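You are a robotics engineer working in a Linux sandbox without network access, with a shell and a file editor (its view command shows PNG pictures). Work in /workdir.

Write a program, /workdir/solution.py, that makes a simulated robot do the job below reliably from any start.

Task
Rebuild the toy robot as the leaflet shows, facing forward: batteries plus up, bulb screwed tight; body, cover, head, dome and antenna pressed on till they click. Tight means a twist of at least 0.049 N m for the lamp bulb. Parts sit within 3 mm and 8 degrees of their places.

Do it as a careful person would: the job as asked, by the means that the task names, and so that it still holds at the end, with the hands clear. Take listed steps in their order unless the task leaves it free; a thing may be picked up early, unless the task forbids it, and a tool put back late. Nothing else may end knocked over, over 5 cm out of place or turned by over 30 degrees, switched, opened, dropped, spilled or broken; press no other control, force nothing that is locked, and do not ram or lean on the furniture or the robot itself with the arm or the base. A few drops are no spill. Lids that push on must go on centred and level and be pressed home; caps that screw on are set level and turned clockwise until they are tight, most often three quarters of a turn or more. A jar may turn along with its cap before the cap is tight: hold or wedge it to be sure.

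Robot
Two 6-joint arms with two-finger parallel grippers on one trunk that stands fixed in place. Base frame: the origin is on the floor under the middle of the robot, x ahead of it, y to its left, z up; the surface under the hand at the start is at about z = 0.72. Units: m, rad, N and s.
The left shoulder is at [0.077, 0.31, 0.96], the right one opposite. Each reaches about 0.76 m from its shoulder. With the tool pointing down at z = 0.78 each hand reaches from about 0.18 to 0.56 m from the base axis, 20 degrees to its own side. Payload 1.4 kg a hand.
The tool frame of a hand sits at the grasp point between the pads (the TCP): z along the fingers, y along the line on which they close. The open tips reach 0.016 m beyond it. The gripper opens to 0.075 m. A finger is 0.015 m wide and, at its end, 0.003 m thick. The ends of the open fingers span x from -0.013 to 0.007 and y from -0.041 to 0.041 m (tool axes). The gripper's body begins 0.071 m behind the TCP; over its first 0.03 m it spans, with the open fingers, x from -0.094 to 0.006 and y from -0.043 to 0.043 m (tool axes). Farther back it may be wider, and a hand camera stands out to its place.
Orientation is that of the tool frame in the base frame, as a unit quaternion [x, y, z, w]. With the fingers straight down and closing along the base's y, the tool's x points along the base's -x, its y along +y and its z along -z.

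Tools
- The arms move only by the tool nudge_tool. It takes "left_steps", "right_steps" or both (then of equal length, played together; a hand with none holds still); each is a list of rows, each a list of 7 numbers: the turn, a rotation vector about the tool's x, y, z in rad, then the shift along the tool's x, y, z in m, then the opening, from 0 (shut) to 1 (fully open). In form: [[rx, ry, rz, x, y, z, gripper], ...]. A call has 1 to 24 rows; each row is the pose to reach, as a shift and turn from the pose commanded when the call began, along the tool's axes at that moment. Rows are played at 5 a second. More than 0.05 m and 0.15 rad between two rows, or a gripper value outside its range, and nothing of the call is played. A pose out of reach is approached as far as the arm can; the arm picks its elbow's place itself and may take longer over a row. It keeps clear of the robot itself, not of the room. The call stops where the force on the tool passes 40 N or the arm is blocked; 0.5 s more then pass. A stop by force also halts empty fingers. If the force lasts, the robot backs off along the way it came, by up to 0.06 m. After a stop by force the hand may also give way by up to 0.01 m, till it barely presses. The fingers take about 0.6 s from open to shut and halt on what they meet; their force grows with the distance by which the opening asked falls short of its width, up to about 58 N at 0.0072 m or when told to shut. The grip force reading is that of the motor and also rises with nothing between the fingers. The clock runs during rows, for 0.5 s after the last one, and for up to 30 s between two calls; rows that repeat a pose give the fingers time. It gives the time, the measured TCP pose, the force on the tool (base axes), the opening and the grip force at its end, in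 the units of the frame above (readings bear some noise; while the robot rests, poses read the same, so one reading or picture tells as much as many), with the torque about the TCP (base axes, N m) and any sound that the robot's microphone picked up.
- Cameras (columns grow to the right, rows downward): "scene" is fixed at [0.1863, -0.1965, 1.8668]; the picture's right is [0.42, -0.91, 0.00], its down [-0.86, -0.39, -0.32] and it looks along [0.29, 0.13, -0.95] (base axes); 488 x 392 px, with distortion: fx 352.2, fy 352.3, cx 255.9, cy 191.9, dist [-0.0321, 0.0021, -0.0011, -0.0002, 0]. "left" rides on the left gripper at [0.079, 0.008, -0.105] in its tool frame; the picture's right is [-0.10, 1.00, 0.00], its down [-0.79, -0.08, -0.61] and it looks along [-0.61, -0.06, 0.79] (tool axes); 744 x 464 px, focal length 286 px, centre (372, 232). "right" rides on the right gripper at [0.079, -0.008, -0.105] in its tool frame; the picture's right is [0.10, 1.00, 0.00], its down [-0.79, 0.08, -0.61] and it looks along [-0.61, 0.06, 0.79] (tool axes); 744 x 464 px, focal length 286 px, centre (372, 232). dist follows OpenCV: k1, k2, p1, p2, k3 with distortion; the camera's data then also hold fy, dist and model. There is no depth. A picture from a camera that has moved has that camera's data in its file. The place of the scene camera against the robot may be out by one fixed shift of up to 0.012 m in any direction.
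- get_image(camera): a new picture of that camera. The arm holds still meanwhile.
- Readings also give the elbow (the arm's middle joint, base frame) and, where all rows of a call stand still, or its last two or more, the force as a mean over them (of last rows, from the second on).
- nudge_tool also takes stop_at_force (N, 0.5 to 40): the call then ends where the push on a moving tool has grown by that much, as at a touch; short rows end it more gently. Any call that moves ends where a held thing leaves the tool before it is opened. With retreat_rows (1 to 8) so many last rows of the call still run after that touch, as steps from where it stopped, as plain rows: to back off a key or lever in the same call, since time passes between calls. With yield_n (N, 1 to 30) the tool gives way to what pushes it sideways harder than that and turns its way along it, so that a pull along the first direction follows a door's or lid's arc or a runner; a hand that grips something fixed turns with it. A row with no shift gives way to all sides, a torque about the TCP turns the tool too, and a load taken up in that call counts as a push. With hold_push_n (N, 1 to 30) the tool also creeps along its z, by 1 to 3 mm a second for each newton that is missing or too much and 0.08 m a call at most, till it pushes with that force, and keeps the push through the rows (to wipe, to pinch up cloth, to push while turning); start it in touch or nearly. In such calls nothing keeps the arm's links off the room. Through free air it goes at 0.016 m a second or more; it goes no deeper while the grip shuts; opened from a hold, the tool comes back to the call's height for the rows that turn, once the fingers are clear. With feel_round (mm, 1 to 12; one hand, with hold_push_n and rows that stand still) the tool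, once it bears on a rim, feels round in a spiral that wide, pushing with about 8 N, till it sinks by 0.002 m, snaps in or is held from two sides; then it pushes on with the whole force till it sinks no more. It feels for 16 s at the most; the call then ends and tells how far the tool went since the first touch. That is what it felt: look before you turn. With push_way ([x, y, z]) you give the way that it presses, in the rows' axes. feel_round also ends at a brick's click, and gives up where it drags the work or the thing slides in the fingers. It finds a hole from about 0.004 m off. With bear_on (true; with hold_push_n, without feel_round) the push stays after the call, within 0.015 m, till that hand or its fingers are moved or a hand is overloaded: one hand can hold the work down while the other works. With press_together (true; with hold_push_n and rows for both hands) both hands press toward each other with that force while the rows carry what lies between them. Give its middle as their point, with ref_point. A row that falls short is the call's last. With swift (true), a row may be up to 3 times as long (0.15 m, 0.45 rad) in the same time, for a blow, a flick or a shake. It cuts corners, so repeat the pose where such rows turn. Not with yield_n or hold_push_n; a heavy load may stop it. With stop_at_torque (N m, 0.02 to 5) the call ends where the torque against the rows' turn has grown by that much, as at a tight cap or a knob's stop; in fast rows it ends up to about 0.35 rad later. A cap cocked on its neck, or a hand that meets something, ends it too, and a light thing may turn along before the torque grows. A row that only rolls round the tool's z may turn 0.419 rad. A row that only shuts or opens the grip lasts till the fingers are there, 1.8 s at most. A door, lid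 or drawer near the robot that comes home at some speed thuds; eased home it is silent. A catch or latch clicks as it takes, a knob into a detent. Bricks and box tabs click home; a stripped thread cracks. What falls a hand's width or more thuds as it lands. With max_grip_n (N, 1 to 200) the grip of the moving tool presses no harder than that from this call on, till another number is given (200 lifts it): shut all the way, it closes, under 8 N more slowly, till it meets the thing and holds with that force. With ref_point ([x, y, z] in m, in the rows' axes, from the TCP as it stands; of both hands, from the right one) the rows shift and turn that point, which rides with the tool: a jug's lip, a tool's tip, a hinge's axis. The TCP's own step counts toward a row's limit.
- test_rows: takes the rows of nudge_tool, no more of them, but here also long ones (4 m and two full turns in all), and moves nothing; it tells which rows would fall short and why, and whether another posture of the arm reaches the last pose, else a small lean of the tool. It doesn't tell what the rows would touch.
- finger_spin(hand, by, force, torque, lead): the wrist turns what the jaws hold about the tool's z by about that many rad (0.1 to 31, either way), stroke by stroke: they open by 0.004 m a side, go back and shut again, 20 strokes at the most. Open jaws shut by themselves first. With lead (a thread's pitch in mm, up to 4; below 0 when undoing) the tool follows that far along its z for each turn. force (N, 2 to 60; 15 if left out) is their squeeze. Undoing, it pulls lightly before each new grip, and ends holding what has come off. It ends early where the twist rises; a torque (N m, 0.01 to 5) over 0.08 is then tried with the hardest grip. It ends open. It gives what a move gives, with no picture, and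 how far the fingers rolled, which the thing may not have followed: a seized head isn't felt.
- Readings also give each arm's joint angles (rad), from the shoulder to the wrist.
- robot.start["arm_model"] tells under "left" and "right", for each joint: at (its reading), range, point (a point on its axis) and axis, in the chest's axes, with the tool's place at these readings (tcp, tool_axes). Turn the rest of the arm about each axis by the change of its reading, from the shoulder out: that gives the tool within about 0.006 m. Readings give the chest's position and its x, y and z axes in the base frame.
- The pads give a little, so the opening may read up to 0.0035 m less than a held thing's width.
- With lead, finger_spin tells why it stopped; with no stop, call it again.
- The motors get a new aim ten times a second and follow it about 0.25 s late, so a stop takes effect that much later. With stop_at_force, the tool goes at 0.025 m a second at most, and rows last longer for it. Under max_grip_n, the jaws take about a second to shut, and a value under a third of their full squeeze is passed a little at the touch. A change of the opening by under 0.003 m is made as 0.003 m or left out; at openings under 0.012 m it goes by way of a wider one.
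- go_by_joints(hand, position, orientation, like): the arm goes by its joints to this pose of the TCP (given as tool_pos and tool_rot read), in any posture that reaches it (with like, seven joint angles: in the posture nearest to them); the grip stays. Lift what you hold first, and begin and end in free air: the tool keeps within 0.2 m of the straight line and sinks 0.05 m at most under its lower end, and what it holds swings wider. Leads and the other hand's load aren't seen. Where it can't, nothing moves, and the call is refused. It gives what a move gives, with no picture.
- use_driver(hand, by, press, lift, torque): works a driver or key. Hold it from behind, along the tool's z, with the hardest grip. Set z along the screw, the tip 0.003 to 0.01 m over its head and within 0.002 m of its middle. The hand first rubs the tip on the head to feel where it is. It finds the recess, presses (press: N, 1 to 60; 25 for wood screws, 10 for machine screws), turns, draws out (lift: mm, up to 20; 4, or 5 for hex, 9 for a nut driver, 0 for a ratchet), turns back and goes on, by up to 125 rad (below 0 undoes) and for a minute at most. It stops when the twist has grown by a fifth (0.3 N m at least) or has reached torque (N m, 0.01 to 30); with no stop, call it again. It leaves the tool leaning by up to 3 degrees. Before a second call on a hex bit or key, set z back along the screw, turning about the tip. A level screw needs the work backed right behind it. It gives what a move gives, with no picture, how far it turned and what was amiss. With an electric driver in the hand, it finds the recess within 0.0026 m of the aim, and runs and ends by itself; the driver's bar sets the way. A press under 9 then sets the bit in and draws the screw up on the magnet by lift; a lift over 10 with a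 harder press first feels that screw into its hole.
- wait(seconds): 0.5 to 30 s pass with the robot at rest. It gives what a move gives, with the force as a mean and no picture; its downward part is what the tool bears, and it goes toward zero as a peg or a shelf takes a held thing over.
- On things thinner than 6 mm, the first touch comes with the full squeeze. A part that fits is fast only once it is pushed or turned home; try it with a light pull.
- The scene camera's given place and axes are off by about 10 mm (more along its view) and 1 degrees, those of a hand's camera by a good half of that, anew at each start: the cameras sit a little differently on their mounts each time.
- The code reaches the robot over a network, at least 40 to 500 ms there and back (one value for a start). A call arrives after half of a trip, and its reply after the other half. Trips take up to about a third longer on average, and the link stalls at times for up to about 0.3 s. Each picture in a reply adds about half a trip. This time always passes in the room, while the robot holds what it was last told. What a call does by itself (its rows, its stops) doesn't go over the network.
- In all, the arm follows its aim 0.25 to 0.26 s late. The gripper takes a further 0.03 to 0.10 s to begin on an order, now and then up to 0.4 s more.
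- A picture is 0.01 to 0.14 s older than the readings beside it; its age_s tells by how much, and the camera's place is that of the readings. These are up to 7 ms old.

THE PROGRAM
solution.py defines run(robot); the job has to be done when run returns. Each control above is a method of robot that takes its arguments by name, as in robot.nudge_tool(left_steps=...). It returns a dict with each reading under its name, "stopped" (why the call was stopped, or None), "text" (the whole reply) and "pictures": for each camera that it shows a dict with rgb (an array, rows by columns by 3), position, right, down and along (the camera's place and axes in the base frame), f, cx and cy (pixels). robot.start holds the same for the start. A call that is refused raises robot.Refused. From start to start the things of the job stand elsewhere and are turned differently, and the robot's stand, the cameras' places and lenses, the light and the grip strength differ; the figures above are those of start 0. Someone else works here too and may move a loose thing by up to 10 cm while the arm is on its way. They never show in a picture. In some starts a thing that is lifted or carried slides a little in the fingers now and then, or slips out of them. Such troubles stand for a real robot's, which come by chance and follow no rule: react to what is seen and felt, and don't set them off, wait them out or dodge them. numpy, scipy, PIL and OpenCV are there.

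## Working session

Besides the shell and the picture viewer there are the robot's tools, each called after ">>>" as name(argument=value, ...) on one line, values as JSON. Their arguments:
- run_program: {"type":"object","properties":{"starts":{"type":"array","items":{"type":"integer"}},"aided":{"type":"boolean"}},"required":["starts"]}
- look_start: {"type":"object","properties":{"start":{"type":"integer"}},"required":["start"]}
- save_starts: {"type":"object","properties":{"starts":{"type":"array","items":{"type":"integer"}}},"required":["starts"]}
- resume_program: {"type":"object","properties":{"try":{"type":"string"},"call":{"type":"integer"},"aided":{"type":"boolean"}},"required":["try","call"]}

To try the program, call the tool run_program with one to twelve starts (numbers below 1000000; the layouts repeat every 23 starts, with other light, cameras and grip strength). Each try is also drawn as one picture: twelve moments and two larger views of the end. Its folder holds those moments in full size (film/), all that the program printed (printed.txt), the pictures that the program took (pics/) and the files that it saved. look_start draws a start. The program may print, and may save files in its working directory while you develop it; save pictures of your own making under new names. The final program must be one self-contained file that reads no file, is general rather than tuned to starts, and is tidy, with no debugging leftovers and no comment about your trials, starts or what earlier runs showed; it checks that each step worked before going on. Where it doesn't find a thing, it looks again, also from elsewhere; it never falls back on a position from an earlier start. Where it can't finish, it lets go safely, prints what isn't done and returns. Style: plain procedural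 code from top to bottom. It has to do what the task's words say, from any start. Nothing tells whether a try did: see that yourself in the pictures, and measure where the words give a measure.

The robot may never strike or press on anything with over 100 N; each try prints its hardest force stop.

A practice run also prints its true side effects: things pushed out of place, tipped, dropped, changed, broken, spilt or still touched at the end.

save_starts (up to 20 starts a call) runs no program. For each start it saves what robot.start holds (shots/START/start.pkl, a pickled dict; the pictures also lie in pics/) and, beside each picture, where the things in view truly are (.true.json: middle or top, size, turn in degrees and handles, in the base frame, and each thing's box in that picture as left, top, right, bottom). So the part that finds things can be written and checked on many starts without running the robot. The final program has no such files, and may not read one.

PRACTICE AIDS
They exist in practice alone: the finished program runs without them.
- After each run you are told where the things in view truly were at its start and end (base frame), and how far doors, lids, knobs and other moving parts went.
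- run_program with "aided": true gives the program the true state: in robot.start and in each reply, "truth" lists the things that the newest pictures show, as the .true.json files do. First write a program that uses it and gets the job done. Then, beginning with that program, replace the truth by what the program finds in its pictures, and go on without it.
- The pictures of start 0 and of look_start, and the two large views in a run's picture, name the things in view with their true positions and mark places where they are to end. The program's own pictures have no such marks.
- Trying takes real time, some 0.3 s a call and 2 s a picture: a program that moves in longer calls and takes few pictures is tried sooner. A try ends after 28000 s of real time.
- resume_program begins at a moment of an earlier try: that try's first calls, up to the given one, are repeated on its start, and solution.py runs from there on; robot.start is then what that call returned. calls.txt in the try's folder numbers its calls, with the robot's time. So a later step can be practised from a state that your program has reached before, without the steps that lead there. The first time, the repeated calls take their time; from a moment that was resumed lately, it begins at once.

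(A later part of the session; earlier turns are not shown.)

```bash
cd /workdir; cat src/a_geometry.py src/b_shapes.py
```

```text
"""Rebuilds the toy robot from its leaflet with two soft arms and their hand cameras.

The parts are found by fitting their shapes to the pictures. One filter holds their places together with the
errors of the arms and cameras. Each part is picked up, regripped on the table if need be, lined up over its
seat under both cameras, put in and checked.
"""
import functools
import itertools

import cv2
import numpy as np
from scipy.spatial import ConvexHull

MM, DEG = 0.001, np.pi / 180
TABLE = 0.72
SIDE = {'left': 1.0, 'right': -1.0}
OTHER = {'left': 'right', 'right': 'left'}


# ---------------------------------------------------------------- Poses (4 x 4) and twists (turn, then shift)

def unit(v):
    return v / (np.linalg.norm(v, axis=-1, keepdims=True) + 1e-12)


def shift(v):
    v = np.asarray(v, float)
    T = np.tile(np.eye(4), v.shape[:-1] + (1, 1))
    T[..., :3, 3] = v
    return T


def rise(height):
    return shift(np.multiply.outer(height, [0, 0, 1.0]))


def turn(axis, angle):
    T = np.tile(np.eye(4), np.shape(angle) + (1, 1))
    i, j = (axis + 1) % 3, (axis + 2) % 3
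    T[..., i, i] = T[..., j, j] = np.cos(angle)
    T[..., j, i] = np.sin(angle)
    T[..., i, j] = -T[..., j, i]
    return T


def pose(R, p):
    T = shift(p)
    T[..., :3, :3] = R[..., :3, :3]
    return T


def inv(T):
    R = np.swapaxes(T[..., :3, :3], -1, -2)
    return pose(R, -(R @ T[..., :3, 3:])[..., 0])


def apply(T, points):
    return points @ T[:3, :3].T + T[:3, 3]


def skew(v):
    return np.array([[0, -v[2], v[1]], [v[2], 0, -v[0]], [-v[1], v[0], 0]])


def twist(d):
    return pose(cv2.Rodrigues(np.array(d[:3], float))[0], d[3:])


def untwist(T):
    R = T[:3, :3]
    sine = np.array([R[2, 1] - R[1, 2], R[0, 2] - R[2, 0], R[1, 0] - R[0, 1]]) / 2
    return np.r_[sine if np.trace(R) > 2.9999 else cv2.Rodrigues(R.copy())[0][:, 0], T[:3, 3]]


def angle_of(T):
    return np.arccos(np.clip((T[..., 0, 0] + T[..., 1, 1] + T[..., 2, 2] - 1) / 2, -1, 1))


def adjoint(T):
    A = np.zeros((6, 6))
    A[:3, :3] = A[3:, 3:] = T[:3, :3]
    A[3:, :3] = skew(T[:3, 3]) @ T[:3, :3]
    return A


def spread(degrees, millimetres):
    """The covariance of a twist."""
    return np.diag(np.r_[np.ones(3) * degrees * DEG, np.ones(3) * millimetres * MM] ** 2)


def spread_about(T, point, degrees, millimetres):
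    """The same for a body at T that turns about one of its points, with the figures given along the room's axes."""
    A = adjoint(pose(T[:3, :3].T, point))
    return A @ spread(degrees, millimetres) @ A.T


# ---------------------------------------------------------------- The arms' joints

LINKS = [((0, 0, 0), 2, 1, 0), ((0.02, 0, 0), 1, 1, 0), ((0, 0, 0.264), 1, 1, -90), ((0.245, 0, 0.06), 1, 1, -90),
         ((0, 0, -0.074), 0, -1, 0), ((0, 0, 0), 2, -1, 0)]  # offset, axis, sense, degrees at a reading of nought
DOWN = np.diag([-1.0, 1, -1, 1])
WRIST_TO_TOOL = np.array([0.044, 0, 0.1663])
LOWEST = np.array([-2.4, -1.536, 0.035, -1.536, -1.536, -2.059])
HIGHEST = np.array([2.4, 2.059, 3.054, 1.536, 1.536, 2.059])


def shoulder(hand):
    return np.array([0.06, 0.3 * SIDE[hand], 0.96])


def link_poses(hand, q):
    """The poses of the six links and of the tool, for joint angles of shape (..., 6)."""
    frames = [shift(shoulder(hand))]
    for i, (offset, axis, sense, nought) in enumerate(LINKS):
        frames.append(frames[-1] @ shift(offset) @ turn(axis, sense * q[..., i] + nought * DEG))
    return frames[1:] + [frames[-1] @ DOWN @ shift(WRIST_TO_TOOL)]


def forward(hand, q):
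    return link_poses(hand, q)[6]


def jacobian(hand, q):
    """The twist of the tool, in its own axes, for each joint's turn."""
    frames = link_poses(hand, q)
    back = inv(frames[6])
    return np.array([sense * adjoint(back @ F)[:, axis] for F, (_, axis, sense, _) in zip(frames, LINKS)]).T


def backward(hand, T):
    """The joint angles for tool poses, and how far (rad) they keep from their ends; below 0 is out of reach."""
    upper, fore, kink, wrist = 0.264, np.hypot(0.245, 0.06), np.arctan2(0.06, 0.245), 0.074
    x, y, z = np.moveaxis(T[..., :3, 3] - T[..., :3, :3] @ WRIST_TO_TOOL - shoulder(hand), -1, 0)
    swing = np.arctan2(y, x)
    R = turn(2, -swing) @ T
    pitch = np.arctan2(-R[..., 0, 2], -R[..., 2, 2])
    side = -np.arcsin(np.clip(R[..., 1, 2], -1, 1))
    R = turn(0, side) @ turn(1, -pitch) @ R
    out, up = np.hypot(x, y) - 0.02 + wrist * np.sin(pitch), z + wrist * np.cos(pitch)
    cosine = (out ** 2 + up ** 2 - upper ** 2 - fore ** 2) / (2 * upper * fore)
    bend = np.arccos(np.clip(cosine, -1, 1))
    lean = np.arctan2(out, up) - np.arctan2(fore * np.sin(bend), upper + fore * np.cos(bend))
    q = np.stack([swing, lean, bend + kink, pitch + np.pi - lean - bend - kink, side, np.arctan2(R[..., 0, 1], R[..., 1, 1])], -1)
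    return q, np.minimum(np.minimum(q - LOWEST, HIGHEST - q).min(-1), bend - 0.3)


def own_weight(q):
    """About the torque (N m) that the arm's weight puts on each joint."""
    frames = link_poses('left', q)
    weights = [(14, 1, (0, 0, 0.17)), (12, 2, (0.16, 0, 0.05)), (4, 4, (0, 0, 0)), (7, 5, (0, 0, -0.07))]
    torque = np.zeros(q.shape)
    for weight, link, middle in weights:
        point = (frames[link] @ np.r_[middle, 1])[..., :3]
        for i in range(1, link + 1):
            axis, arm = LINKS[i][2] * frames[i][..., :3, LINKS[i][1]], point - frames[i][..., :3, 3]
            torque[..., i] += weight * (axis[..., 1] * arm[..., 0] - axis[..., 0] * arm[..., 1])
    return torque


def read_joints(hand, reply):
    """The joint angles of a reply, sharpened by its finer reading of the tool's position."""
    a, s = reply[hand + '_joint angles'], -SIDE[hand]
    q = np.array([s * a[0], a[1], a[3], a[4], s * (a[5] - np.pi / 2), s * a[6]])
    J = jacobian(hand, q)[3:]
    miss = apply(inv(forward(hand, q)), np.array(reply[hand + '_tool_pos']))
    return q + J.T @ np.linalg.solve(J @ J.T + 0.003 * np.eye(3), miss)


# ---------------------------------------------------------------- Shapes, made of convex pieces (sizes in mm)

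COLOURS = ['any', 'grey', 'dark', 'red', 'teal', 'orange', 'yellow', 'green', 'cream', 'steel', 'glass', 'foam', 'stripe']
BOTH = (-1, 1)


def solid(points, colour, **more):
    return dict(points=np.array(points, float) * MM, colour=colour, **more)


def block(x, y, z, colour, rounded=0.0, bevel=None, **more):
    """A box given by its spans, with rounded edges, or with a bevel (width, height) at its top or, below 0, its foot."""
    low, high = np.sort([x, y, z], 1).T.astype(float)
    signs = np.array(list(itertools.product(BOTH, repeat=3)))
    points = (low + high) / 2 + signs * ((high - low) / 2 - rounded)
    if rounded:
        ways = unit(np.array([w for w in itertools.product((0, 1, 2.5), repeat=3) if max(w) == 2.5]))
        points = (points[:, None] + rounded * signs[:, None] * ways).reshape(-1, 3)
    if bevel:
        end = signs[:, 2] * bevel[1] > 0
        points = np.vstack([points[~end], points[end] - [0, 0, bevel[1]], points[end] - signs[end] * [bevel[0], bevel[0], 0]])
    return solid(points, colour, smooth=rounded > 0, **more)


def lathe(profile, colour, at=(0, 0, 0), axis=2, **more):
    """A turned piece from pairs of radius and height."""
    n = 32 if max(r for r, _ in profile) > 10 else 20
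    a = np.arange(n) * 2 * np.pi / n
    ring = np.c_[np.cos(a), np.sin(a)] * (1 + 3.3 / n ** 2)
    points = np.vstack([np.c_[r * ring, np.full(n, h)] for r, h in profile])
    return solid(np.roll(points, axis + 1, 1) + at, colour, round=axis == 2, **more)


def rod(radius, low, high, colour, **more):
    return lathe([(radius, low), (radius, high)], colour, **more)


def mark(axis, side, at, size, colour):
    """Paint, or the mouth of a hole, on a face: a rectangle (two sizes) or a disc (a radius)."""
    a = np.arange(20) * np.pi / 10
    flat = np.array([(-1, -1), (1, -1), (1, 1), (-1, 1)]) * size / 2 if np.ndim(size) else size * np.c_[np.cos(a), np.sin(a)]
    return dict(ring=(np.insert(flat, axis, 0, 1) + at) * MM, normal=np.eye(3)[axis] * side, colour=colour)


def part_pieces():
    """The pieces of each kind of thing. The origin is under its middle, and its front is toward -y."""
    base = [block((-40, 40), (-49.5, 49.5), (6, 30), 'teal', 3)]
    leg = [block((-13, 13), (-15, 15), (0, 50), 'grey')]
    body = [block((-39, 39), (-26.3, 26), (0, 70), 'red'), mark(1, 1, (0, 26, 42), (30, 20), 'any') | dict(faint=True)]
    cover = [block((-39, 39), (-26, 26), (0, 20), 'teal'), block((-6, 6), (-6, 6), (20, 30), 'steel', bevel=(1.5, 2))]
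    cover += [mark(1, -1, (x, -26.5, 11), 3.5, 'yellow') for x in (-14, 0, 14)]
    head = [block((-25, 25), (-22, 22), (0, 40), 'grey'), rod(16.4, 40, 43, 'red', hollow=True), mark(2, 1, (0, 0, 43), 12.6, 'grey'),
            mark(2, 1, (0, 0, 40), (8.6, 8.6), 'any'), mark(2, -1, (0, 0, 0), (12.5, 12.5), 'any'), mark(1, -1, (0, -22, 10.7), (23, 9), 'any')]
    panel = [block((-25, 25), (-2, 2), (0, 61), 'cream'), mark(1, -1, (0, -2, 21), (38, 7), 'any')]
    for s in BOTH:
        base += [block((s * 40, s * 59.5), (-58, 58), (0, 26.7), 'dark', 7), block((s * 16, s * 24), (-4, 4), (30, 94), 'steel', bevel=(2.2, 3.6)),
                 mark(1, -1, (s * 24, -50.5, 17.7), 6.2, 'yellow')] + [mark(0, s, (s * 60, y, 14), 8, 'grey') for y in (-40, -13.4, 13.4, 40)]
        leg += [mark(2, s, (0, 0, 25 + s * 25), (8.5, 8.5), 'any')]
        for z in (17, 25, 33):
            leg += [mark(1, s, (0, s * 15, z), (26, 2.7), 'stripe')] + [mark(0, s, (s * 13, y, z), (7, 2.7), 'stripe') for y in (-11.5, 11.5)]
        body += [block((s * 31, s * 37.5), (-17.5, 17.5), (70, 75), 'grey', bevel=(1.2, 2.5)),
                 mark(2, 1, (s * 18, 4.3, 70), (15.3, 15.3), 'any'), mark(2, -1, (s * 20, 0, 0), (8.5, 8.5), 'any')]
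        cover += [block((s * 39, s * 63), (-12, 12), (4, 20), 'teal'), mark(2, 1, (s * 51, 0, 20), (8.4, 8.4), 'any')]
        head += [rod(6.7, s * 25, s * 28, 'red', at=(0, 0, 21.3), axis=0), mark(1, -1, (s * 10, -22, 26), 6.5, 'yellow')]
        panel += [mark(1, -1, (s * 10, -2, 36), 8, 'grey')]
    arm = [block((-10, 30), (-9, 9), (64, 76), 'grey', 3.5), rod(7.4, 18, 64, 'grey', at=(21, 0, 0)), block((16, 26), (-13, 13), (0, 16), 'red', 2)]
    arm += [rod(7.7, z, z + 2.7, 'stripe', at=(21, 0, 0), hollow=True) for z in (29, 36.3, 43.6)]
    ball = np.linspace(0.2, np.pi - 0.2, 9)
    foam = block((-100, 100), (-95, 95), (0, 16), 'foam')
    return dict(
        base=base, leg=leg, body=body, cover=cover, head=head, panel=panel, arm=arm,
        battery=[rod(7.1, 0, 34, 'green'), rod(7.1, 34, 48, 'steel'), rod(2.7, 48, 49, 'steel')],
        bulb=[rod(4, 0, 8, 'any'), lathe([(5.5, 8), (7.3, 12), (7.3, 24), (4, 29)], 'orange')],
        dome=[lathe([(20, 0), (20, 24), (14, 30)], 'glass', clear=True), mark(2, -1, (0, 0, 0), 17, 'glass'), rod(7, 30, 39, 'red')],
        antenna=[rod(2, 0, 8, 'steel'), rod(5.3, 8, 19, 'steel'), rod(1.7, 19, 37, 'steel'), lathe(list(zip(6 * np.sin(ball), 42 - 6 * np.cos(ball))), 'red')],
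        tray=[foam] + [mark(2, 1, (x, -65, 16), (16, 16), 'any') for x in (-70, -20)],
        rack=[foam] + [block((x - 11, x + 11), (54, 76), (16, 85), 'foam') for x in (-75, 30)])


# Cuts through a finger from its tip back: z, then x, inner y and outer y on the camera's side and on the far side.
FINGER = np.array([(15, 5.8, 0.1, 3, -7.1, 0.1, 3), (-9.5, 5, 1.75, 7.45, -29, 0.9, 5.45), (-51, 5.3, 4.3, 24.5, -58, 2.2, 18.5),
                   (-70, 6, 4.3, 25, -94, 2.2, 20)])


def finger_pieces(opening, count=3):
    cuts = [[(x, y, z) for x, inner, outer in np.reshape(sides, (2, 3)) for y in (inner, outer)] for z, *sides in FINGER]
    return [solid((np.array(a + b) + [0, opening / 2, 0]) * [1, s, 1], 'dark', smooth=True) for s in BOTH for a, b in zip(cuts[:count], cuts[1:])]


def points_along(a, b, step):
    n = max(1, round(np.linalg.norm(b - a) / step))
    return a + (b - a) * ((np.arange(n) + 0.5) / n)[:, None], np.linalg.norm(b - a) / n / step


def hull_of(piece):
    """The piece's hull, its distinct planes, and the plane of each of the hull's triangles."""
    hull = ConvexHull(piece['points'])
    _, first, face = np.unique(np.round(hull.equations * [1, 1, 1, 20], 4) + 0.0, axis=0, return_index=True, return_inverse=True)
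    return hull, hull.equations[first], face.ravel()


def screens_of(pieces):
    """What hides the view: planes and corners of the pieces, and balls round them."""
    pieces = [p for p in pieces if 'points' in p and not p.get('clear') and not p.get('hollow')]
    middles = np.array([p['points'].mean(0) for p in pieces])
    return dict(planes=[hull_of(p)[1] for p in pieces], corners=[p['points'] for p in pieces], middles=middles,
                radii=np.array([np.linalg.norm(p['points'] - m, axis=1).max() for p, m in zip(pieces, middles)]))


def prism_of(piece):
    """The upright box or cylinder round a piece: middle, half sizes and the radius by which its plan is grown."""
    low, high = piece['points'].min(0), piece['points'].max(0)
    radius = (high - low)[0] / 2 * bool(piece.get('round'))
    return np.r_[(low + high) / 2, (high - low) / 2 - [radius, radius, 0], radius]


def buried(screens, points, depth):
    return np.any([(points @ planes[:, :3].T + planes[:, 3]).max(1) < -depth for planes in screens['planes']], 0)


def build(pieces, step=2 * MM, grain=3 * MM):
    """A model: edge points (place, way, the two faces' normals, sharp, weight, seen through) and skin points (place, normal, colour)."""
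    chance = np.random.default_rng(0)
    solids, marks = [p for p in pieces if 'points' in p], [p for p in pieces if 'ring' in p]
    edges, skin = [], []
    for piece in solids:
        hull, planes, face = hull_of(piece)
        for i, corners in enumerate(hull.simplices):
            normal = planes[face[i], :3]
            for k, j in enumerate(hull.neighbors[i]):
                next_normal = planes[face[j], :3]
                if j > i and normal @ next_normal < 0.9995:
                    a, b = hull.points[np.delete(corners, k)]
                    points, weight = points_along(a, b, step)
                    sharp = normal @ next_normal < 0.75 and not piece.get('smooth')
                    edges += [[*p, *unit(b - a), *normal, *next_normal, sharp, weight, piece.get('clear', False)] for p in points]
            a, b, c = hull.points[corners]
            count = int(np.linalg.norm(skew(b - a) @ (c - a)) / 2 / grain ** 2 + chance.random())
            skin += [[*p, *normal, COLOURS.index(piece['colour'])] for p in chance.dirichlet([1, 1, 1], count) @ hull.points[corners]]
    skin = np.array(skin)
    for piece in marks:
        ring, normal = piece['ring'], piece['normal']
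        for a, b in zip(ring, np.roll(ring, -1, 0)):
            points, weight = points_along(a, b, step)
            edges += [[*p, *unit(b - a), *normal, *normal, True, weight, False] for p in points if not piece.get('faint')]
        inward = np.cross(np.roll(ring, -1, 0) - ring, normal)
        inward *= np.sign(inward[0] @ (ring.mean(0) - ring[0]))
        on = (np.abs((skin[:, :3] - ring[0]) @ normal) < 1.1 * MM) & (skin[:, 3:6] @ normal > 0.9)
        skin[on & (skin[:, :3] @ inward.T > (ring * inward).sum(1)).all(1), 6] = COLOURS.index(piece['colour'])
    edges, screens = np.array(edges, float), screens_of(pieces)
    skin = skin[~buried(screens, skin[:, :3] + 0.4 * MM * skin[:, 3:6], 0)]
    corners = np.vstack([piece['points'] for piece in solids])
    corners = corners[ConvexHull(corners).vertices]
    middle = (corners.min(0) + corners.max(0)) / 2
    return dict(edges=edges[~buried(screens, edges[:, :3], 0.15 * MM)], skin=chance.permutation(skin), screens=screens, corners=corners,
                prisms=np.array([prism_of(piece) for piece in solids]), middle=middle, radius=np.linalg.norm(corners - middle, axis=1).max())


@functools.cache
def model_of(kind):
    return build(part_pieces()[kind], *((4 * MM, 8 * MM) if kind in ('tray', 'rack') else ()))


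@functools.cache
def gripper_screens(opening):
    body = [block((-94, 6), (-48, 48), (-92, -62), 'dark'), rod(30, -200, -92, 'dark', at=(-44, 0, 0))]
    return screens_of(finger_pieces(opening) + body)


def finger_model(opening):
    """The fingers' outline as the hand's own camera sees it."""
    model = build(finger_pieces(opening, 2))
    x, z = model['edges'][:, 0] / MM, model['edges'][:, 2] / MM
    return model | dict(edges=model['edges'][(z > -50) & (x > -40) & (np.abs(z - FINGER[1, 0]) > 0.01)])
```

```bash
cd /workdir; cat src/c_vision.py
```

```text
# ---------------------------------------------------------------- Fitting a shape to a picture

WOOD_TINT = np.array([0.19, -0.42])
MARGIN = 40


def chroma(rgb):
    level = np.log(rgb + np.float32(6))
    return level[..., 0] - level[..., 1], level[..., 2] - level[..., 1]


def ramp(x, nought, one):
    return np.clip((x - nought) / (one - nought), 0, 1)


def wood_balance(rgb):
    """The gains that give the table top its usual tint and brightness, or None if too little of it shows."""
    pixels = cv2.blur(rgb, (5, 5))[::5, ::5].reshape(-1, 3).astype(np.float32)
    u, v = chroma(pixels)
    wood = pixels[(u > 0.04) & (u < 0.42) & (v < -0.2) & (v > -0.8) & (pixels[:, 1] > 50)]
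    if len(wood) < 0.08 * len(pixels):
        return None
    wood = wood[wood[:, 1] > np.percentile(wood[:, 1], 40)]
    red, blue = np.exp(WOOD_TINT - np.median(chroma(wood), 1))
    return np.array([red, 1, blue]) * 145 / np.median(wood[:, 1])


def colour_maps(image):
    """For each colour's name, how well each pixel agrees with it (0 to 255)."""
    u, v = chroma(image)
    light = np.maximum(np.maximum(image[..., 0], image[..., 1]), image[..., 2])
    cool = v - 0.55 * np.minimum(u, 0)
    neutral = ramp(u, 0.2, 0.1) * ramp(cool, -0.27, -0.14) * ramp(u, -0.9, -0.6) * ramp(v, 0.4, 0.25)
    around = cv2.morphologyEx(light, cv2.MORPH_CLOSE, np.ones((11, 11), np.uint8))
    maps = dict(
        any=np.full_like(u, 0.5), steel=0.5 + 0.3 * neutral,
        grey=neutral * ramp(light, 25, 55), foam=neutral * ramp(light, 15, 35),
        dark=ramp(light, 85, 55) * ramp(np.abs(u), 0.9, 0.5),
        stripe=ramp(light / (around + 1), 0.8, 0.6) * ramp(around, 40, 60) * ramp(np.abs(u), 0.6, 0.35) * ramp(cool, -0.45, -0.25),
        red=ramp(u, 0.4, 0.7) * ramp(v, -0.85, -0.5),
        teal=ramp(u, -0.45, -0.8) * ramp(v, -0.6, -0.35),
        orange=ramp(u, 0.3, 0.45) * ramp(v, -0.7, -1.0),
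        yellow=ramp(u, 0.5, 0.35) * ramp(u, -0.3, -0.1) * ramp(v, -0.65, -0.9),
        green=ramp(u, -0.2, -0.45) * ramp(v, -0.25, -0.45),
        cream=ramp(u, 0.17, 0.09) * ramp(u, -0.4, -0.2) * ramp(v, -0.2, -0.35),
        glass=ramp(u, 0.14, 0.04) * ramp(cool, -0.36, -0.22))
    return np.stack([(255 * maps[name]).astype(np.uint8) for name in COLOURS])


def make_view(picture, gain):
    soft = cv2.GaussianBlur(picture['rgb'].astype(np.float32) * np.float32(gain), (0, 0), 0.6)
    level = np.sqrt(cv2.GaussianBlur(soft, (0, 0), 2.0) / 110 + 0.12)
    gx, gy = (cv2.Scharr(soft, -1, *order, scale=1 / 32) / level for order in ((1, 0), (0, 1)))
    grain = max(1.6, 2.2 * float(np.percentile(np.linalg.norm(gx[::3, ::3], axis=2), 35)))
    return dict(gx=gx, gy=gy, grain=grain, colours=colour_maps(soft), f=picture['f'],
                centre=np.array([picture['cx'], picture['cy']]) - 0.5, size=np.array(soft.shape[1::-1]))


def project(view, points):
    return view['centre'] + view['f'] * points[..., :2] / np.maximum(points[..., 2:], 0.01)


def hidden(screens, eye, points, grow):
    """Which points lie behind the screens as seen from the eye, all in the screens' frame."""
    out = np.zeros(len(points), bool)
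    far = np.linalg.norm(points - eye, axis=1)
    rays, to = (points - eye) / far[:, None], screens['middles'] - eye
    along = to @ rays.T
    close = ((to * to).sum(1)[:, None] - along ** 2 < (screens['radii'][:, None] + grow) ** 2) & (along - screens['radii'][:, None] < far)
    for k in np.flatnonzero(close.any(1)):
        near, planes = np.flatnonzero(close[k] & ~out), screens['planes'][k]
        slope = rays[near] @ planes[:, :3].T + 1e-12
        t = -(planes[:, :3] @ eye + planes[:, 3] + 0.12 * MM - grow) / slope
        out[near] = np.where(slope < 0, t, 0).max(1) < np.minimum(np.where(slope >= 0, t, 9).min(1), far[near] - 0.3 * MM)
    return out


def in_sight(view, model, T, points, others):
    """Which points of a model at T (in the camera's frame) show. The others are (screens, the camera's pose among them, margin)."""
    points = apply(T, points)
    pixels = project(view, points)
    seen = (points[:, 2] > 0.02) & (pixels > 3).all(1) & (pixels < view['size'] - 4).all(1)
    for screens, camera, grow in [(model['screens'], inv(T), 0.0), *others]:
        seen[seen] = ~hidden(screens, camera[:3, 3], apply(camera, points[seen]), grow)
    return seen


def outline(view, model, T, others=()):
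    """The edge points that show: their places in the model, their normals in the picture and their weights."""
    edges = model['edges']
    rays = unit(inv(T)[:3, 3] - edges[:, :3])
    a, b = (rays * edges[:, 6:9]).sum(1), (rays * edges[:, 9:12]).sum(1)
    crease = (np.maximum(a, b) > 0.12) & ((a + b > 0.3) | (a * b < 0)) | (edges[:, 14] > 0)
    keep = np.flatnonzero(np.where(edges[:, 12] > 0, crease, a * b < 0))
    keep = keep[in_sight(view, model, T, edges[keep, :3], others)]
    edges, rays = edges[keep], rays[keep]
    across, outward = np.cross(edges[:, 3:6], rays), edges[:, 6:9] + edges[:, 9:12]
    normals = np.where(edges[:, 12:13] > 0, across, outward - rays * (outward * rays).sum(1)[:, None]) @ T[:3, :3].T
    nearness = np.minimum(1, 0.16 / apply(T, edges[:, :3])[:, 2])
    return edges[:, :3], unit(normals[:, :2]), edges[:, 13] * np.linalg.norm(across, axis=1) * nearness


def skin_points(view, model, T, others, most):
    """The skin points that show, their colours and their weights; a rare colour counts for more."""
    skin = model['skin']
    facing = (unit(inv(T)[:3, 3] - skin[:, :3]) * skin[:, 3:6]).sum(1)
    keep = np.flatnonzero((facing > 0.2) & (skin[:, 6] > 0))[:most]
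    keep = keep[in_sight(view, model, T, skin[keep, :3], others)]
    colour = skin[keep, 6].astype(int)
    return skin[keep, :3], colour, facing[keep] / np.sqrt(np.bincount(colour, minlength=1)[colour] + 4)


def colour_share(view, model, T, others=()):
    points, colour, weight = skin_points(view, model, T, others, 500)
    u, v = np.round(project(view, apply(T, points))).astype(int).T
    return view['colours'][colour, v, u] @ weight / 255 / (weight.sum() + 0.05)


def edge_strength(view, across, along):
    power = np.einsum('...i,...i', across, across) - 2 * np.einsum('...i,...i', along, along)
    slope = np.maximum(np.sqrt(np.maximum(power, 0)) - 0.7 * view['grain'], 0)
    return slope / (slope + 2 * view['grain'])


def scan(view, pixels, normals, reach):
    """The four strongest edges of the picture along each normal: their offsets in pixels and their strengths."""
    steps = np.arange(-reach, reach + 0.1, 0.5)
    line = pixels[:, None] + steps[:, None] * normals[:, None]
    lines = [(line + aside * normals[:, None, ::-1] * [1, -1]).astype(np.float32) for aside in (-1.2, 0, 1.2)]
    gx, gy = (sum(cv2.remap(view[name], at, None, cv2.INTER_CUBIC) for at in lines) / 3 for name in ('gx', 'gy'))
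    nx, ny = normals.T.astype(np.float32)[:, :, None, None]
    across, along = gx * nx + gy * ny, gx * ny - gy * nx
    slope = np.linalg.norm(across, axis=2)
    before, here, after = slope[:, :-2], slope[:, 1:-1], slope[:, 2:]
    strength = edge_strength(view, across, along)[:, 1:-1] * ((here > before) & (here >= after))
    strength *= np.minimum(1, 2.5 * here / (cv2.dilate(slope, np.ones((1, 11), np.uint8))[:, 1:-1] + 1e-6)) ** 2
    offset = steps[1:-1] + 0.25 * (before - after) / np.minimum(before - 2 * here + after, -1e-6)
    best = np.argsort(-strength, 1)[:, :4]
    strength = np.take_along_axis(strength, best, 1)
    return np.where(strength > 0, np.take_along_axis(offset, best, 1), 99), strength


def fit(view, model, T, prior, others=(), expected=None, widths=(2.5, 1.4, 0.8)):
    """Moves a model from T till its edges lie on the picture's, held back by the prior covariance round the expected pose.

    Gives the pose, what the picture alone tells about it (information and pull), how much of the model shows,
    and the shares of its edges and colours that agree.
    """
    expected, firm = T if expected is None else expected, np.linalg.inv(prior)
    for width in widths:
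        points, normals, weight = outline(view, model, T, others)
        if len(points) < 5:
            return dict(pose=T, shown=0.0, edges=0.0, colours=0.0, score=0.0)
        placed = apply(T, points)
        push = view['f'] / placed[:, 2:] * np.c_[normals, -(normals * placed[:, :2]).sum(1) / placed[:, 2]] @ T[:3, :3]
        J = np.c_[np.cross(points, push), push]
        offset, strength = scan(view, project(view, placed), normals, 2.5 * width + 1.5)
        back, step = firm @ untwist(inv(T) @ expected), np.zeros(6)
        for sigma in np.array([1, 1, 0.85, 0.7, 0.7]) * width:
            likely = strength * np.exp(-0.5 * ((offset - (J @ step)[:, None]) / sigma) ** 2)
            total = likely.sum(1) + 1e-9
            trust = weight * total / (total + 0.15) * 0.5 / sigma ** 2
            information, pull = J.T @ (J * trust[:, None]), J.T @ (trust * (likely * offset).sum(1) / total)
            step = np.linalg.solve(firm + information, back + pull)
        T = T @ twist(step)
    hit = (np.minimum(1, 2.2 * strength) * np.exp(-0.5 * ((offset - (J @ step)[:, None]) / 0.8) ** 2)).max(1)
    edges, colours = hit @ weight / (weight.sum() + 2), colour_share(view, model, T, others)
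    return dict(pose=T, information=information, pull=pull - information @ step, shown=weight.sum(), edges=edges, colours=colours,
                score=0.65 * edges + 0.35 * colours)


def coarse_maps(view):
    """Half-size maps of the edges in eight directions and of the colours, widened so that near misses still count."""
    if 'coarse' not in view:
        maps = []
        for c, s in np.float32([(np.cos(a), np.sin(a)) for a in np.arange(8) * np.pi / 8]):
            strength = edge_strength(view, view['gx'] * c + view['gy'] * s, view['gx'] * s - view['gy'] * c)
            strength = cv2.GaussianBlur(cv2.dilate(strength, np.ones((3, 3), np.uint8)), (0, 0), 1.0)
            maps.append((strength - 0.5 * cv2.blur(strength, (15, 15)))[::2, ::2])
        maps += [cv2.GaussianBlur(m, (0, 0), 0.8)[::2, ::2] / np.float32(255) for m in view['colours']]
        view['coarse'] = np.pad(np.stack(maps), ((0, 0), (MARGIN, MARGIN), (MARGIN, MARGIN)))
    return view['coarse']


def slide(view, model, T, reach, others=(), peaks=1):
    """Slides a model over the picture by up to so many pixels; gives the best pairs of score and pose."""
    points, normals, weight = outline(view, model, T, others)
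    if len(points) < 8:
        return []
    skin, colour, share = skin_points(view, model, T, others, 160)
    few = slice(None, None, len(points) // 220 + 1)
    layers = np.r_[np.round(np.arctan2(normals[few, 1], normals[few, 0]) * 8 / np.pi).astype(int) % 8, 8 + colour]
    weights = np.float32(np.r_[1.3 * weight[few] / (weight[few].sum() + 3), 0.5 * share / (share.sum() + 0.1)])
    half = min(MARGIN - 1, int(reach / 2))
    u, v = np.round(project(view, apply(T, np.vstack([points[few], skin]))) / 2).astype(int).T + MARGIN - half
    windows = np.lib.stride_tricks.sliding_window_view(coarse_maps(view), (2 * half + 1,) * 2, (1, 2))
    score = np.tensordot(weights, windows[layers, v, u], 1)
    tops = np.argwhere(score >= cv2.dilate(score, np.ones((5, 5), np.uint8)))
    scale = 2 * apply(T, model['middle'])[2] / view['f']
    return [(score[i, j], shift([(j - half) * scale, (i - half) * scale, 0]) @ T) for i, j in tops[np.argsort(-score[tuple(tops.T)])[:peaks]]]
```

```bash
cd /workdir; cat solution.py; cat dev/ex.py dev/mont.py dev/shots.py; ls runs runs/008_start1 runs/009_start9 | head -80; head -c 2500 tmp/all.txt; cat tmp/fing.py
```

```text
import sys; sys.path.insert(0,'/workdir/dev')
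from ex import *
def both(Ts,tag,**kw):
    args={}
    for h,P in Ts.items():
        C=S['cmd'][h]
        args[h+'_steps']=[[*map(float,rotvec(inv(C)@T)),*map(float,(inv(C)@T)[:3,3]),float(S['grip'][h])] for T in P]
        S['cmd'][h]=P[-1]
    r=S['robot'].nudge_tool(**args,**kw);S['r']=r
    note(tag)
    return r
def note(tag):
    S['log'].append(dict(tag=tag,cmd={h:S['cmd'][h].copy() for h in SIDE},r={k:v for k,v in S['r'].items() if k not in('pictures','truth')}))
def sync(h,T):
    S['r']=S['robot'].go_by_joints(hand=h,position=T[:3,3].tolist(),orientation=Rot.from_matrix(T[:3,:3]).as_quat().tolist());S['cmd'][h]=T;note('sync')
def up(T,d): return pose(None,[0,0,d])@T
def run(robot):
    begin(robot)
    A={h:pose(lean(0,0,-20*SIDE[h]),[0.33,0.14*SIDE[h],0.86]) for h in SIDE}
    for h in SIDE: move(h,A[h]); grip(h,0)
    q0={h:ik(h,A[h])[0] for h in SIDE}
    w=np.array([0.5,1,-1,1,1,1])*0.004
    for k in list(range(1,13))+list(range(11,-13,-1))+list(range(-11,7)):
        both({h:[fk(h,q0[h]+w*k)] for h in SIDE},'loop')
    for k in range(5): both({h:[S['cmd'][h]] for h in SIDE},'still')
    for k in range(3): S['r']=robot.wait(seconds=1.0);note('wait')
    for k in range(8):
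        both({h:[up(A[h],0.015),up(A[h],0.03)] for h in SIDE},'up')
        both({h:[up(A[h],0.03-0.006*i) for i in range(1,6)]+[A[h]]*2 for h in SIDE},'down')
    B={h:pose(lean(0,0,-20*SIDE[h]),[0.32,0.14*SIDE[h],0.76]) for h in SIDE}
    for h in SIDE: move(h,B[h],joint=False,step=0.02)
    for k in list(range(1,14))+list(range(11,-1,-2)):
        r=both({h:[up(B[h],-0.005*k)]*3 for h in SIDE},'press')
        if r['stopped']: break
    for h in SIDE: sync(h,B[h])
    h='left'
    both({h:[up(B[h],-0.02),up(B[h],-0.04),up(B[h],-0.06)]},'saf',stop_at_force=6)
    both({h:[S['cmd'][h]]*2},'zero')
    both({h:[up(S['cmd'][h],0.04)]*3},'up40')
    sync(h,B[h])
    both({h:[up(B[h],-0.015)]*2},'near')
    both({h:[S['cmd'][h]]*20},'hold',hold_push_n=20)
    both({h:[S['cmd'][h]]*2},'zero')
    both({h:[up(S['cmd'][h],0.04)]*3},'up40')
    sync(h,B[h]); sync(h,up(B[h],0.002)); sync(h,up(B[h],0.1))
    for h in SIDE: move(h,pose(lean(0,0),[0.3,0.42*SIDE[h],0.93])); grip(h,1)
    for h in SIDE:
        move(h,pose(lean(90*-SIDE[h],10,90*-SIDE[h]),[0.33,0.15*SIDE[h],0.80]))
        for g in (1,0.6,0.3,0):
            grip(h,g); shot(h,'fingers')
        grip(h,1);move(h,pose(lean(0,0),[0.3,0.42*SIDE[h],0.93]))
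    h,o='right','left'
    move(o,pose(lean(-90,40,-90),[0.36,0.13,0.93]))
    for roll,g in ((0,1),(45,1),(90,1),(90,0),(135,0),(135,1),(-45,0),(-70,1)):
        T=pose(lean(0,0,roll),[0.35,-0.06,0.80])
        if ik(h,T)[1]<0.02: continue
        move(h,T); grip(h,g); shot(o,'other'); shot('scene','other')
    save()
"""exploration helpers"""
import sys, pickle, time
sys.path.insert(0,'/workdir/dev')
from kin import *
np.set_printoptions(precision=4,suppress=True,linewidth=170)
S={}
CAM={'left':pose(np.array([[-0.0975,0.9952,0],[-0.7879,-0.0771,-0.611],[-0.6081,-0.0597,0.7917]]).T,[0.0797,0.008,-0.1053]),
     'right':pose(np.array([[0.0975,0.9952,0],[-0.7879,0.0771,-0.611],[-0.6081,0.0597,0.7917]]).T,[0.0797,-0.008,-0.1053])}
def meas(h,r=None):
    r=r or S['r']
    return pose(Rot.from_quat(r[h+'_tool_rot']).as_matrix(),r[h+'_tool_pos'])
def begin(robot):
    S.update(robot=robot,r=robot.start,cmd={h:meas(h,robot.start) for h in SIDE},grip={h:1.0 for h in SIDE},log=[],shots=[])
def send(h,poses,grips=None,**kw):
    C=S['cmd'][h];rows=[]
    for i,T in enumerate(poses):
        D=inv(C)@T
        rows.append([*map(float,rotvec(D)),*map(float,D[:3,3]),float(S['grip'][h] if grips is None else grips[i])])
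    r=S['robot'].nudge_tool(**{h+'_steps':rows},**kw)
    S['r']=r;S['cmd'][h]=poses[-1];S['grip'][h]=rows[-1][6]
    S['log'].append(dict(h=h,cmd=poses[-1],r={k:v for k,v in r.items() if k!='pictures'},kw=kw))
    if r['stopped']: print('STOPPED',r['stopped'])
    return r
def path(h,T,step=0.04,turn=0.12,joint=True):
    C=S['cmd'][h]
    q0,_=ik(h,C);q1,m=ik(h,T)
    assert m>0,m
    n=1
    while True:
        if joint: P=[C]+[fk(h,q0+(q1-q0)*i/n) for i in range(1,n)]+[T]
        else: P=[pose(C[:3,:3]@rot(rotvec(inv(C)@T)*i/n),C[:3,3]+(T[:3,3]-C[:3,3])*i/n) for i in range(n+1)]
        if all(np.linalg.norm(a[:3,3]-b[:3,3])<step and angle(inv(a)@b)<turn for a,b in zip(P,P[1:])): return P[1:]
        n+=1
def move(h,T,joint=True,step=0.04,turn=0.12,**kw):
    P=path(h,T,step,turn,joint)
    for i in range(0,len(P),24): r=send(h,P[i:i+24],**kw)
    return r
def grip(h,g,**kw): return send(h,[S['cmd'][h]],[g],**kw)
def shot(cam,tag=''):
    r=S['robot'].get_image(camera=cam)
    S['shots'].append(dict(cam=cam,tag=tag,pic=r['pictures'][cam],r={k:v for k,v in S['r'].items() if k!='pictures'},truth=r.get('truth')))
    return r
def save():
    pickle.dump(dict(log=S['log'],shots=S['shots']),open('data.pkl','wb'))
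def err(h):
    M=meas(h);C=S['cmd'][h]
    return np.round((M[:3,3]-C[:3,3])*1000,1),np.round((joints_of(h,S['r'])-ik(h,C)[0])*1000)
def lean(az,tilt,roll=0):
    """tool z leans by tilt (deg) toward azimuth az (deg); roll about own z"""
    return rz(np.radians(az))@ry(-np.radians(tilt))@rz(-np.radians(az))@rz(np.radians(roll))@DOWN
import sys,pickle,cv2,numpy as np
def mont(ims,cols,out='/workdir/tmp/m.png'):
    h=max(i.shape[0] for i in ims);w=max(i.shape[1] for i in ims)
    M=np.zeros((h*((len(ims)+cols-1)//cols),w*cols,3),np.uint8)
    for k,i in enumerate(ims): M[k//cols*h:k//cols*h+i.shape[0],k%cols*w:k%cols*w+i.shape[1]]=i
    cv2.imwrite(out,M[:,:,::-1])
def lab(im,t):
    im=np.ascontiguousarray(im);cv2.putText(im,str(t),(4,16),0,0.55,(0,0,0),3);cv2.putText(im,str(t),(4,16),0,0.55,(255,255,0),1);return im
import sys; sys.path.insert(0,'/workdir/dev')
from mont import *
from kin import *
RUNS={9:'006_start9',1:'008_start1',10:'008_start10',0:'008_start0',3:'008_start3'}
_D={}
def shots(s):
    if s not in _D: _D[s]=pickle.load(open(f'/workdir/runs/{RUNS[s]}/data.pkl','rb'))['shots']
    return _D[s]
def proj(p,P):
    d=np.array(P)-p['position'];z=d@p['along']
    return np.array([p['cx']+p['f']*(d@p['right'])/z,p['cy']+p['f']*(d@p['down'])/z]),z
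def crop(im,u,r,size):
    k=size/(2*r);M=np.array([[-k,0,size/2+k*u[0]],[0,-k,size/2+k*u[1]]])
    return cv2.warpAffine(im,M,(size,size),flags=cv2.INTER_CUBIC)
def crops(name,rad,size=320,zmax=0.2):
    out=[]
    for s in RUNS:
        for i,d in enumerate(shots(s)):
            for t in d['truth'] or []:
                if t['name']==name:
                    u,z=proj(d['pic'],t['centre'])
                    if 0<z<zmax and 200<u[0]<540 and 50<u[1]<205: out.append(lab(crop(d['pic']['rgb'],u,rad*286/z,size),f'{s}.{i} y{t["yaw"]:.0f} t{t["tilt"]}'))
    return out
runs:
003_start9
004_start9
005_start9
006_start9
007_start1
007_start2
007_start3
008_start0
008_start1
008_start10
008_start3
009_start0
009_start9

runs/008_start1:
calls.txt
data.pkl
film
film.png
pics
printed.txt
solution.py

runs/009_start9:
calls.txt
data.pkl
film
film.png
pics
printed.txt
solution.py
-- 0
    track base [0.627, -0.037, 0.767] -81.0 0 [0.12, 0.116, 0.094] 
    robot leg [0.532, 0.169, 0.761] -13.0 0 [0.026, 0.03, 0.05] 
    robot leg [0.51, 0.219, 0.761] 64.0 0 [0.026, 0.03, 0.05] 
    battery [0.491, 0.327, 0.744] -100.0 0 [0.014, 0.014, 0.049] 
    battery [0.572, 0.328, 0.744] -39.0 0 [0.014, 0.014, 0.049] 
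    dial panel [0.49, 0.138, 0.754] -90.0 0 [0.05, 0.004, 0.061] 
    robot arm [0.62, -0.165, 0.779] -90.0 2 [0.04, 0.026, 0.076] 
    robot arm [0.62, -0.27, 0.779] -90.0 2 [0.04, 0.026, 0.076] 
    robot body [0.671, 0.119, 0.758] 119.0 103 [0.078, 0.053, 0.075] 
    shoulder cover [0.552, -0.2, 0.751] -90.0 0 [0.126, 0.053, 0.03] 
    robot head [0.55, -0.3, 0.757] 0.0 0 [0.056, 0.044, 0.043] 
    lamp bulb [0.486, -0.34, 0.727] -1.0 90 [0.015, 0.015, 0.029] 
    lamp dome [0.487, -0.18, 0.755] -90.0 0 [0.04, 0.04, 0.039] 
    antenna [0.502, -0.397, 0.726] -25.0 90 [0.012, 0.012, 0.048] 
    red price sign [0.29, -0.75, 0.737] -90.0 0 [0.054, 0.026, 0.034] 
    green size sign [0.37, -0.75, 0.737] -90.0 0 [0.054, 0.026, 0.034] 
-- 1
    track base [0.556, -0.174, 0.767] -77.0 0 [0.12, 0.116, 0.094] 
    robot leg [0.662, 0.185, 0.733] 2.0 90 [0.026, 0.03, 0.05] 
    robot leg [0.536, 0.103, 0.761] 175.0 0 [0.026, 0.03, 0.05] 
    battery [0.49, 0.11, 0.748] -90.0 0 [0.014, 0.014, 0.049] 
    battery [0.513, 0.17, 0.744] 71.0 0 [0.014, 0.014, 0.049] 
    dial panel [0.49, -0.012, 0.754] -90.0 0 [0.05, 0.004, 0.061] 
    robot arm [0.62, -0.315, 0.779] -90.0 2 [0.04, 0.026, 0.076] 
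    robot arm [0.62, -0.42, 0.779] -90.0 2 [0.04, 0.026, 0.076] 
    robot body [0.586, -0.025, 0.762] -103.0 90 [0.078, 0.053, 0.075] 
    shoulder cover [0.552, -0.35, 0.751] -90.0 0 [0.126, 0.053, 0.03] 
    robot head [0.691, -0.497, 0.742] -92.0 90 [0.056, 0.044, 0.043] 
    lamp bulb [0.514, -0.55, 0.727] 37.0 90 [0.015, 0.015, 0.029] 
    lamp dome [0.368, -0.298, 0.739] 109.0 137 [0.04, 0.04, 0.039] 
    antenna [0.454, -0.474, 0.726] -180.0 90 [0.012, 0.012, 0.048] 
    foam block [0.555, -0.38, 0.762] -90.0 0 [0.2, 0.19, 0.085] 
-- 2
    track base [0.535, -0.078, 0.767] 58.0 0  
    robot leg [0.552, 0.124, 0.761] -117.0 0  
    robot leg [0.547, 0.262, 0.745] -66.0 0  
    battery [0.49, 0.21, 0.748] -90.0 0  
    battery [0.49, 0.16, 0.748] -90.0 0  
    dial panel [0.49, 0.088, 0.754] -90.0 0  
    robot arm [0.62, -0.215, 0.779] -90.0 2  
    robot arm [0.62, -0.32, 0.779] -90.0 2  
    robot body [0.605, 0.045, 0.762] 175.0 90  
    simport sys; sys.path.insert(0,'/workdir/dev')
from meas import *
from ex import CAM
from scipy.optimize import least_squares
P=dict(x0=5.8,xb=5.0,xt=-6.5,t0=2.7,zk=-8.75,tk=7.3,z2=-51.25,t2=24.5,i1=1.15,ib=4.3,xk=-24,x2=-58,fi=0.3,fi2=2.35,xo=5.0,zt=14.5)
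ZT=15.0;ZB=-62
def items(p,w):
    g=type('G',(),p);L=[]
    for s in (-1,1):
        secs=[[(g.x0,0.1,ZT),(g.x0,g.t0,ZT),(g.xt,0.1,g.zt),(g.xt,g.t0,g.zt)],[(g.xo,g.i1,g.zk),(g.xo,g.tk,g.zk),(g.xk,g.fi,g.zk),(g.xk,g.tk-2,g.zk)],
          [(g.xb,g.ib,g.z2),(g.xb,g.t2,g.z2),(g.x2,g.fi2,g.z2),(g.x2,g.t2-6,g.z2)]]
        for a,b in zip(secs,secs[1:]): L.append(dict(points=(np.array(a+b)+[0,w/2,0])*[1,s,1]*MM,colour='dark',smooth=True))
    return L
sets=[]
for run in ('009_start9','009_start0','008_start1','008_start10','008_start3'):
    A=pickle.load(open(f'/workdir/runs/{run}/data.pkl','rb'))['shots']
    for h in SIDE:
        S=[d for d in A if d['tag']=='fingers' and d['cam']==h][:3]
        if S: sets.append((run,h,[(make_view(d['pic'],wood_balance(d['pic']['rgb'])),d['r'][h+'_gripper_width']*1e3) for d in S]))
def own(p,w):
    m=build(items(p,w));E=m['edges'];m['edges']=E[(E[:,2]>-0.05)&(E[:,0]>-0.04)&(np.abs(E[:,2]-p['zk']*MM)>1e-5)];return m
Ts={}
for run,h,V in sets:
    m=own(P,V[0][1]);c=[]
    for d in np.arange(-15,16,5):
        for a in (-0.02,0,0.02): c+=slide(V[0][0],m,pose(None,[0,0,d*MM])@inv(CAM[h]),70)
    Ts[run,h]=max(c,key=lambda c:c[0])[1]
def val(p,spreads=(1.5,1.0)):
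    tot=[]
    for run,h,V in sets:
        ms=[own(p,w) for v,w in V]
        poses,f,C=adjust({'m':Ts[run,h]},[(v,m,[('m',False)],[]) for (v,w),m in zip(V,ms)],[([('m',False)],inv(CAM[h]),firmness([0.5,0.03,0.5],8))],spreads)
        Ts[run,h]=poses['m'];tot+=[resid(v,m,poses['m']) for (v,w),m in zip(V,ms)]
    return np.mean(tot)
print(val(P,(5,4,3,2,1.5,1)))
for st in (1,0.5,0.5,0.25):
    best=val(P)
    for k in P:
        for sg in (1,-1):
            ok=False
            for _ in range(4):
                q=dict(P);q[k]=round(P[k]+sg*st*(3 if k in('xk','x2','zk','z2') else 0.6),2);x=val(q)
                if x>best+3e-4: best=x;P[k]=q[k];ok=True
                else: break
            if ok: break
    print(best,P,flush=True)
ims=[]
for run,h,V in sets:
    D=inv(Ts[run,h]);print(run,h,np.degrees(rotvec(inv(CAM[h])@D)),(D[:3,3]-CAM[h][:3,3])*1e3)
    v,w=V[len(ims)%2];m=own(P,w);im=cv2.resize((255*np.clip(v['rgb'][170:370,150:590]/200.,0,1)**0.5).astype(np.uint8),None,fx=2,fy=2,interpolation=cv2.INTER_CUBIC)
    for p in project(v,apply(Ts[run,h],outline(v,m,Ts[run,h])[0])): cv2.circle(im,tuple(np.round((p-[150,170]+.25)*16).astype(int).tolist()),10,(255,0,0),-1,cv2.LINE_AA,3)
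    ims.append(im)
mont(ims[:6],2)
```

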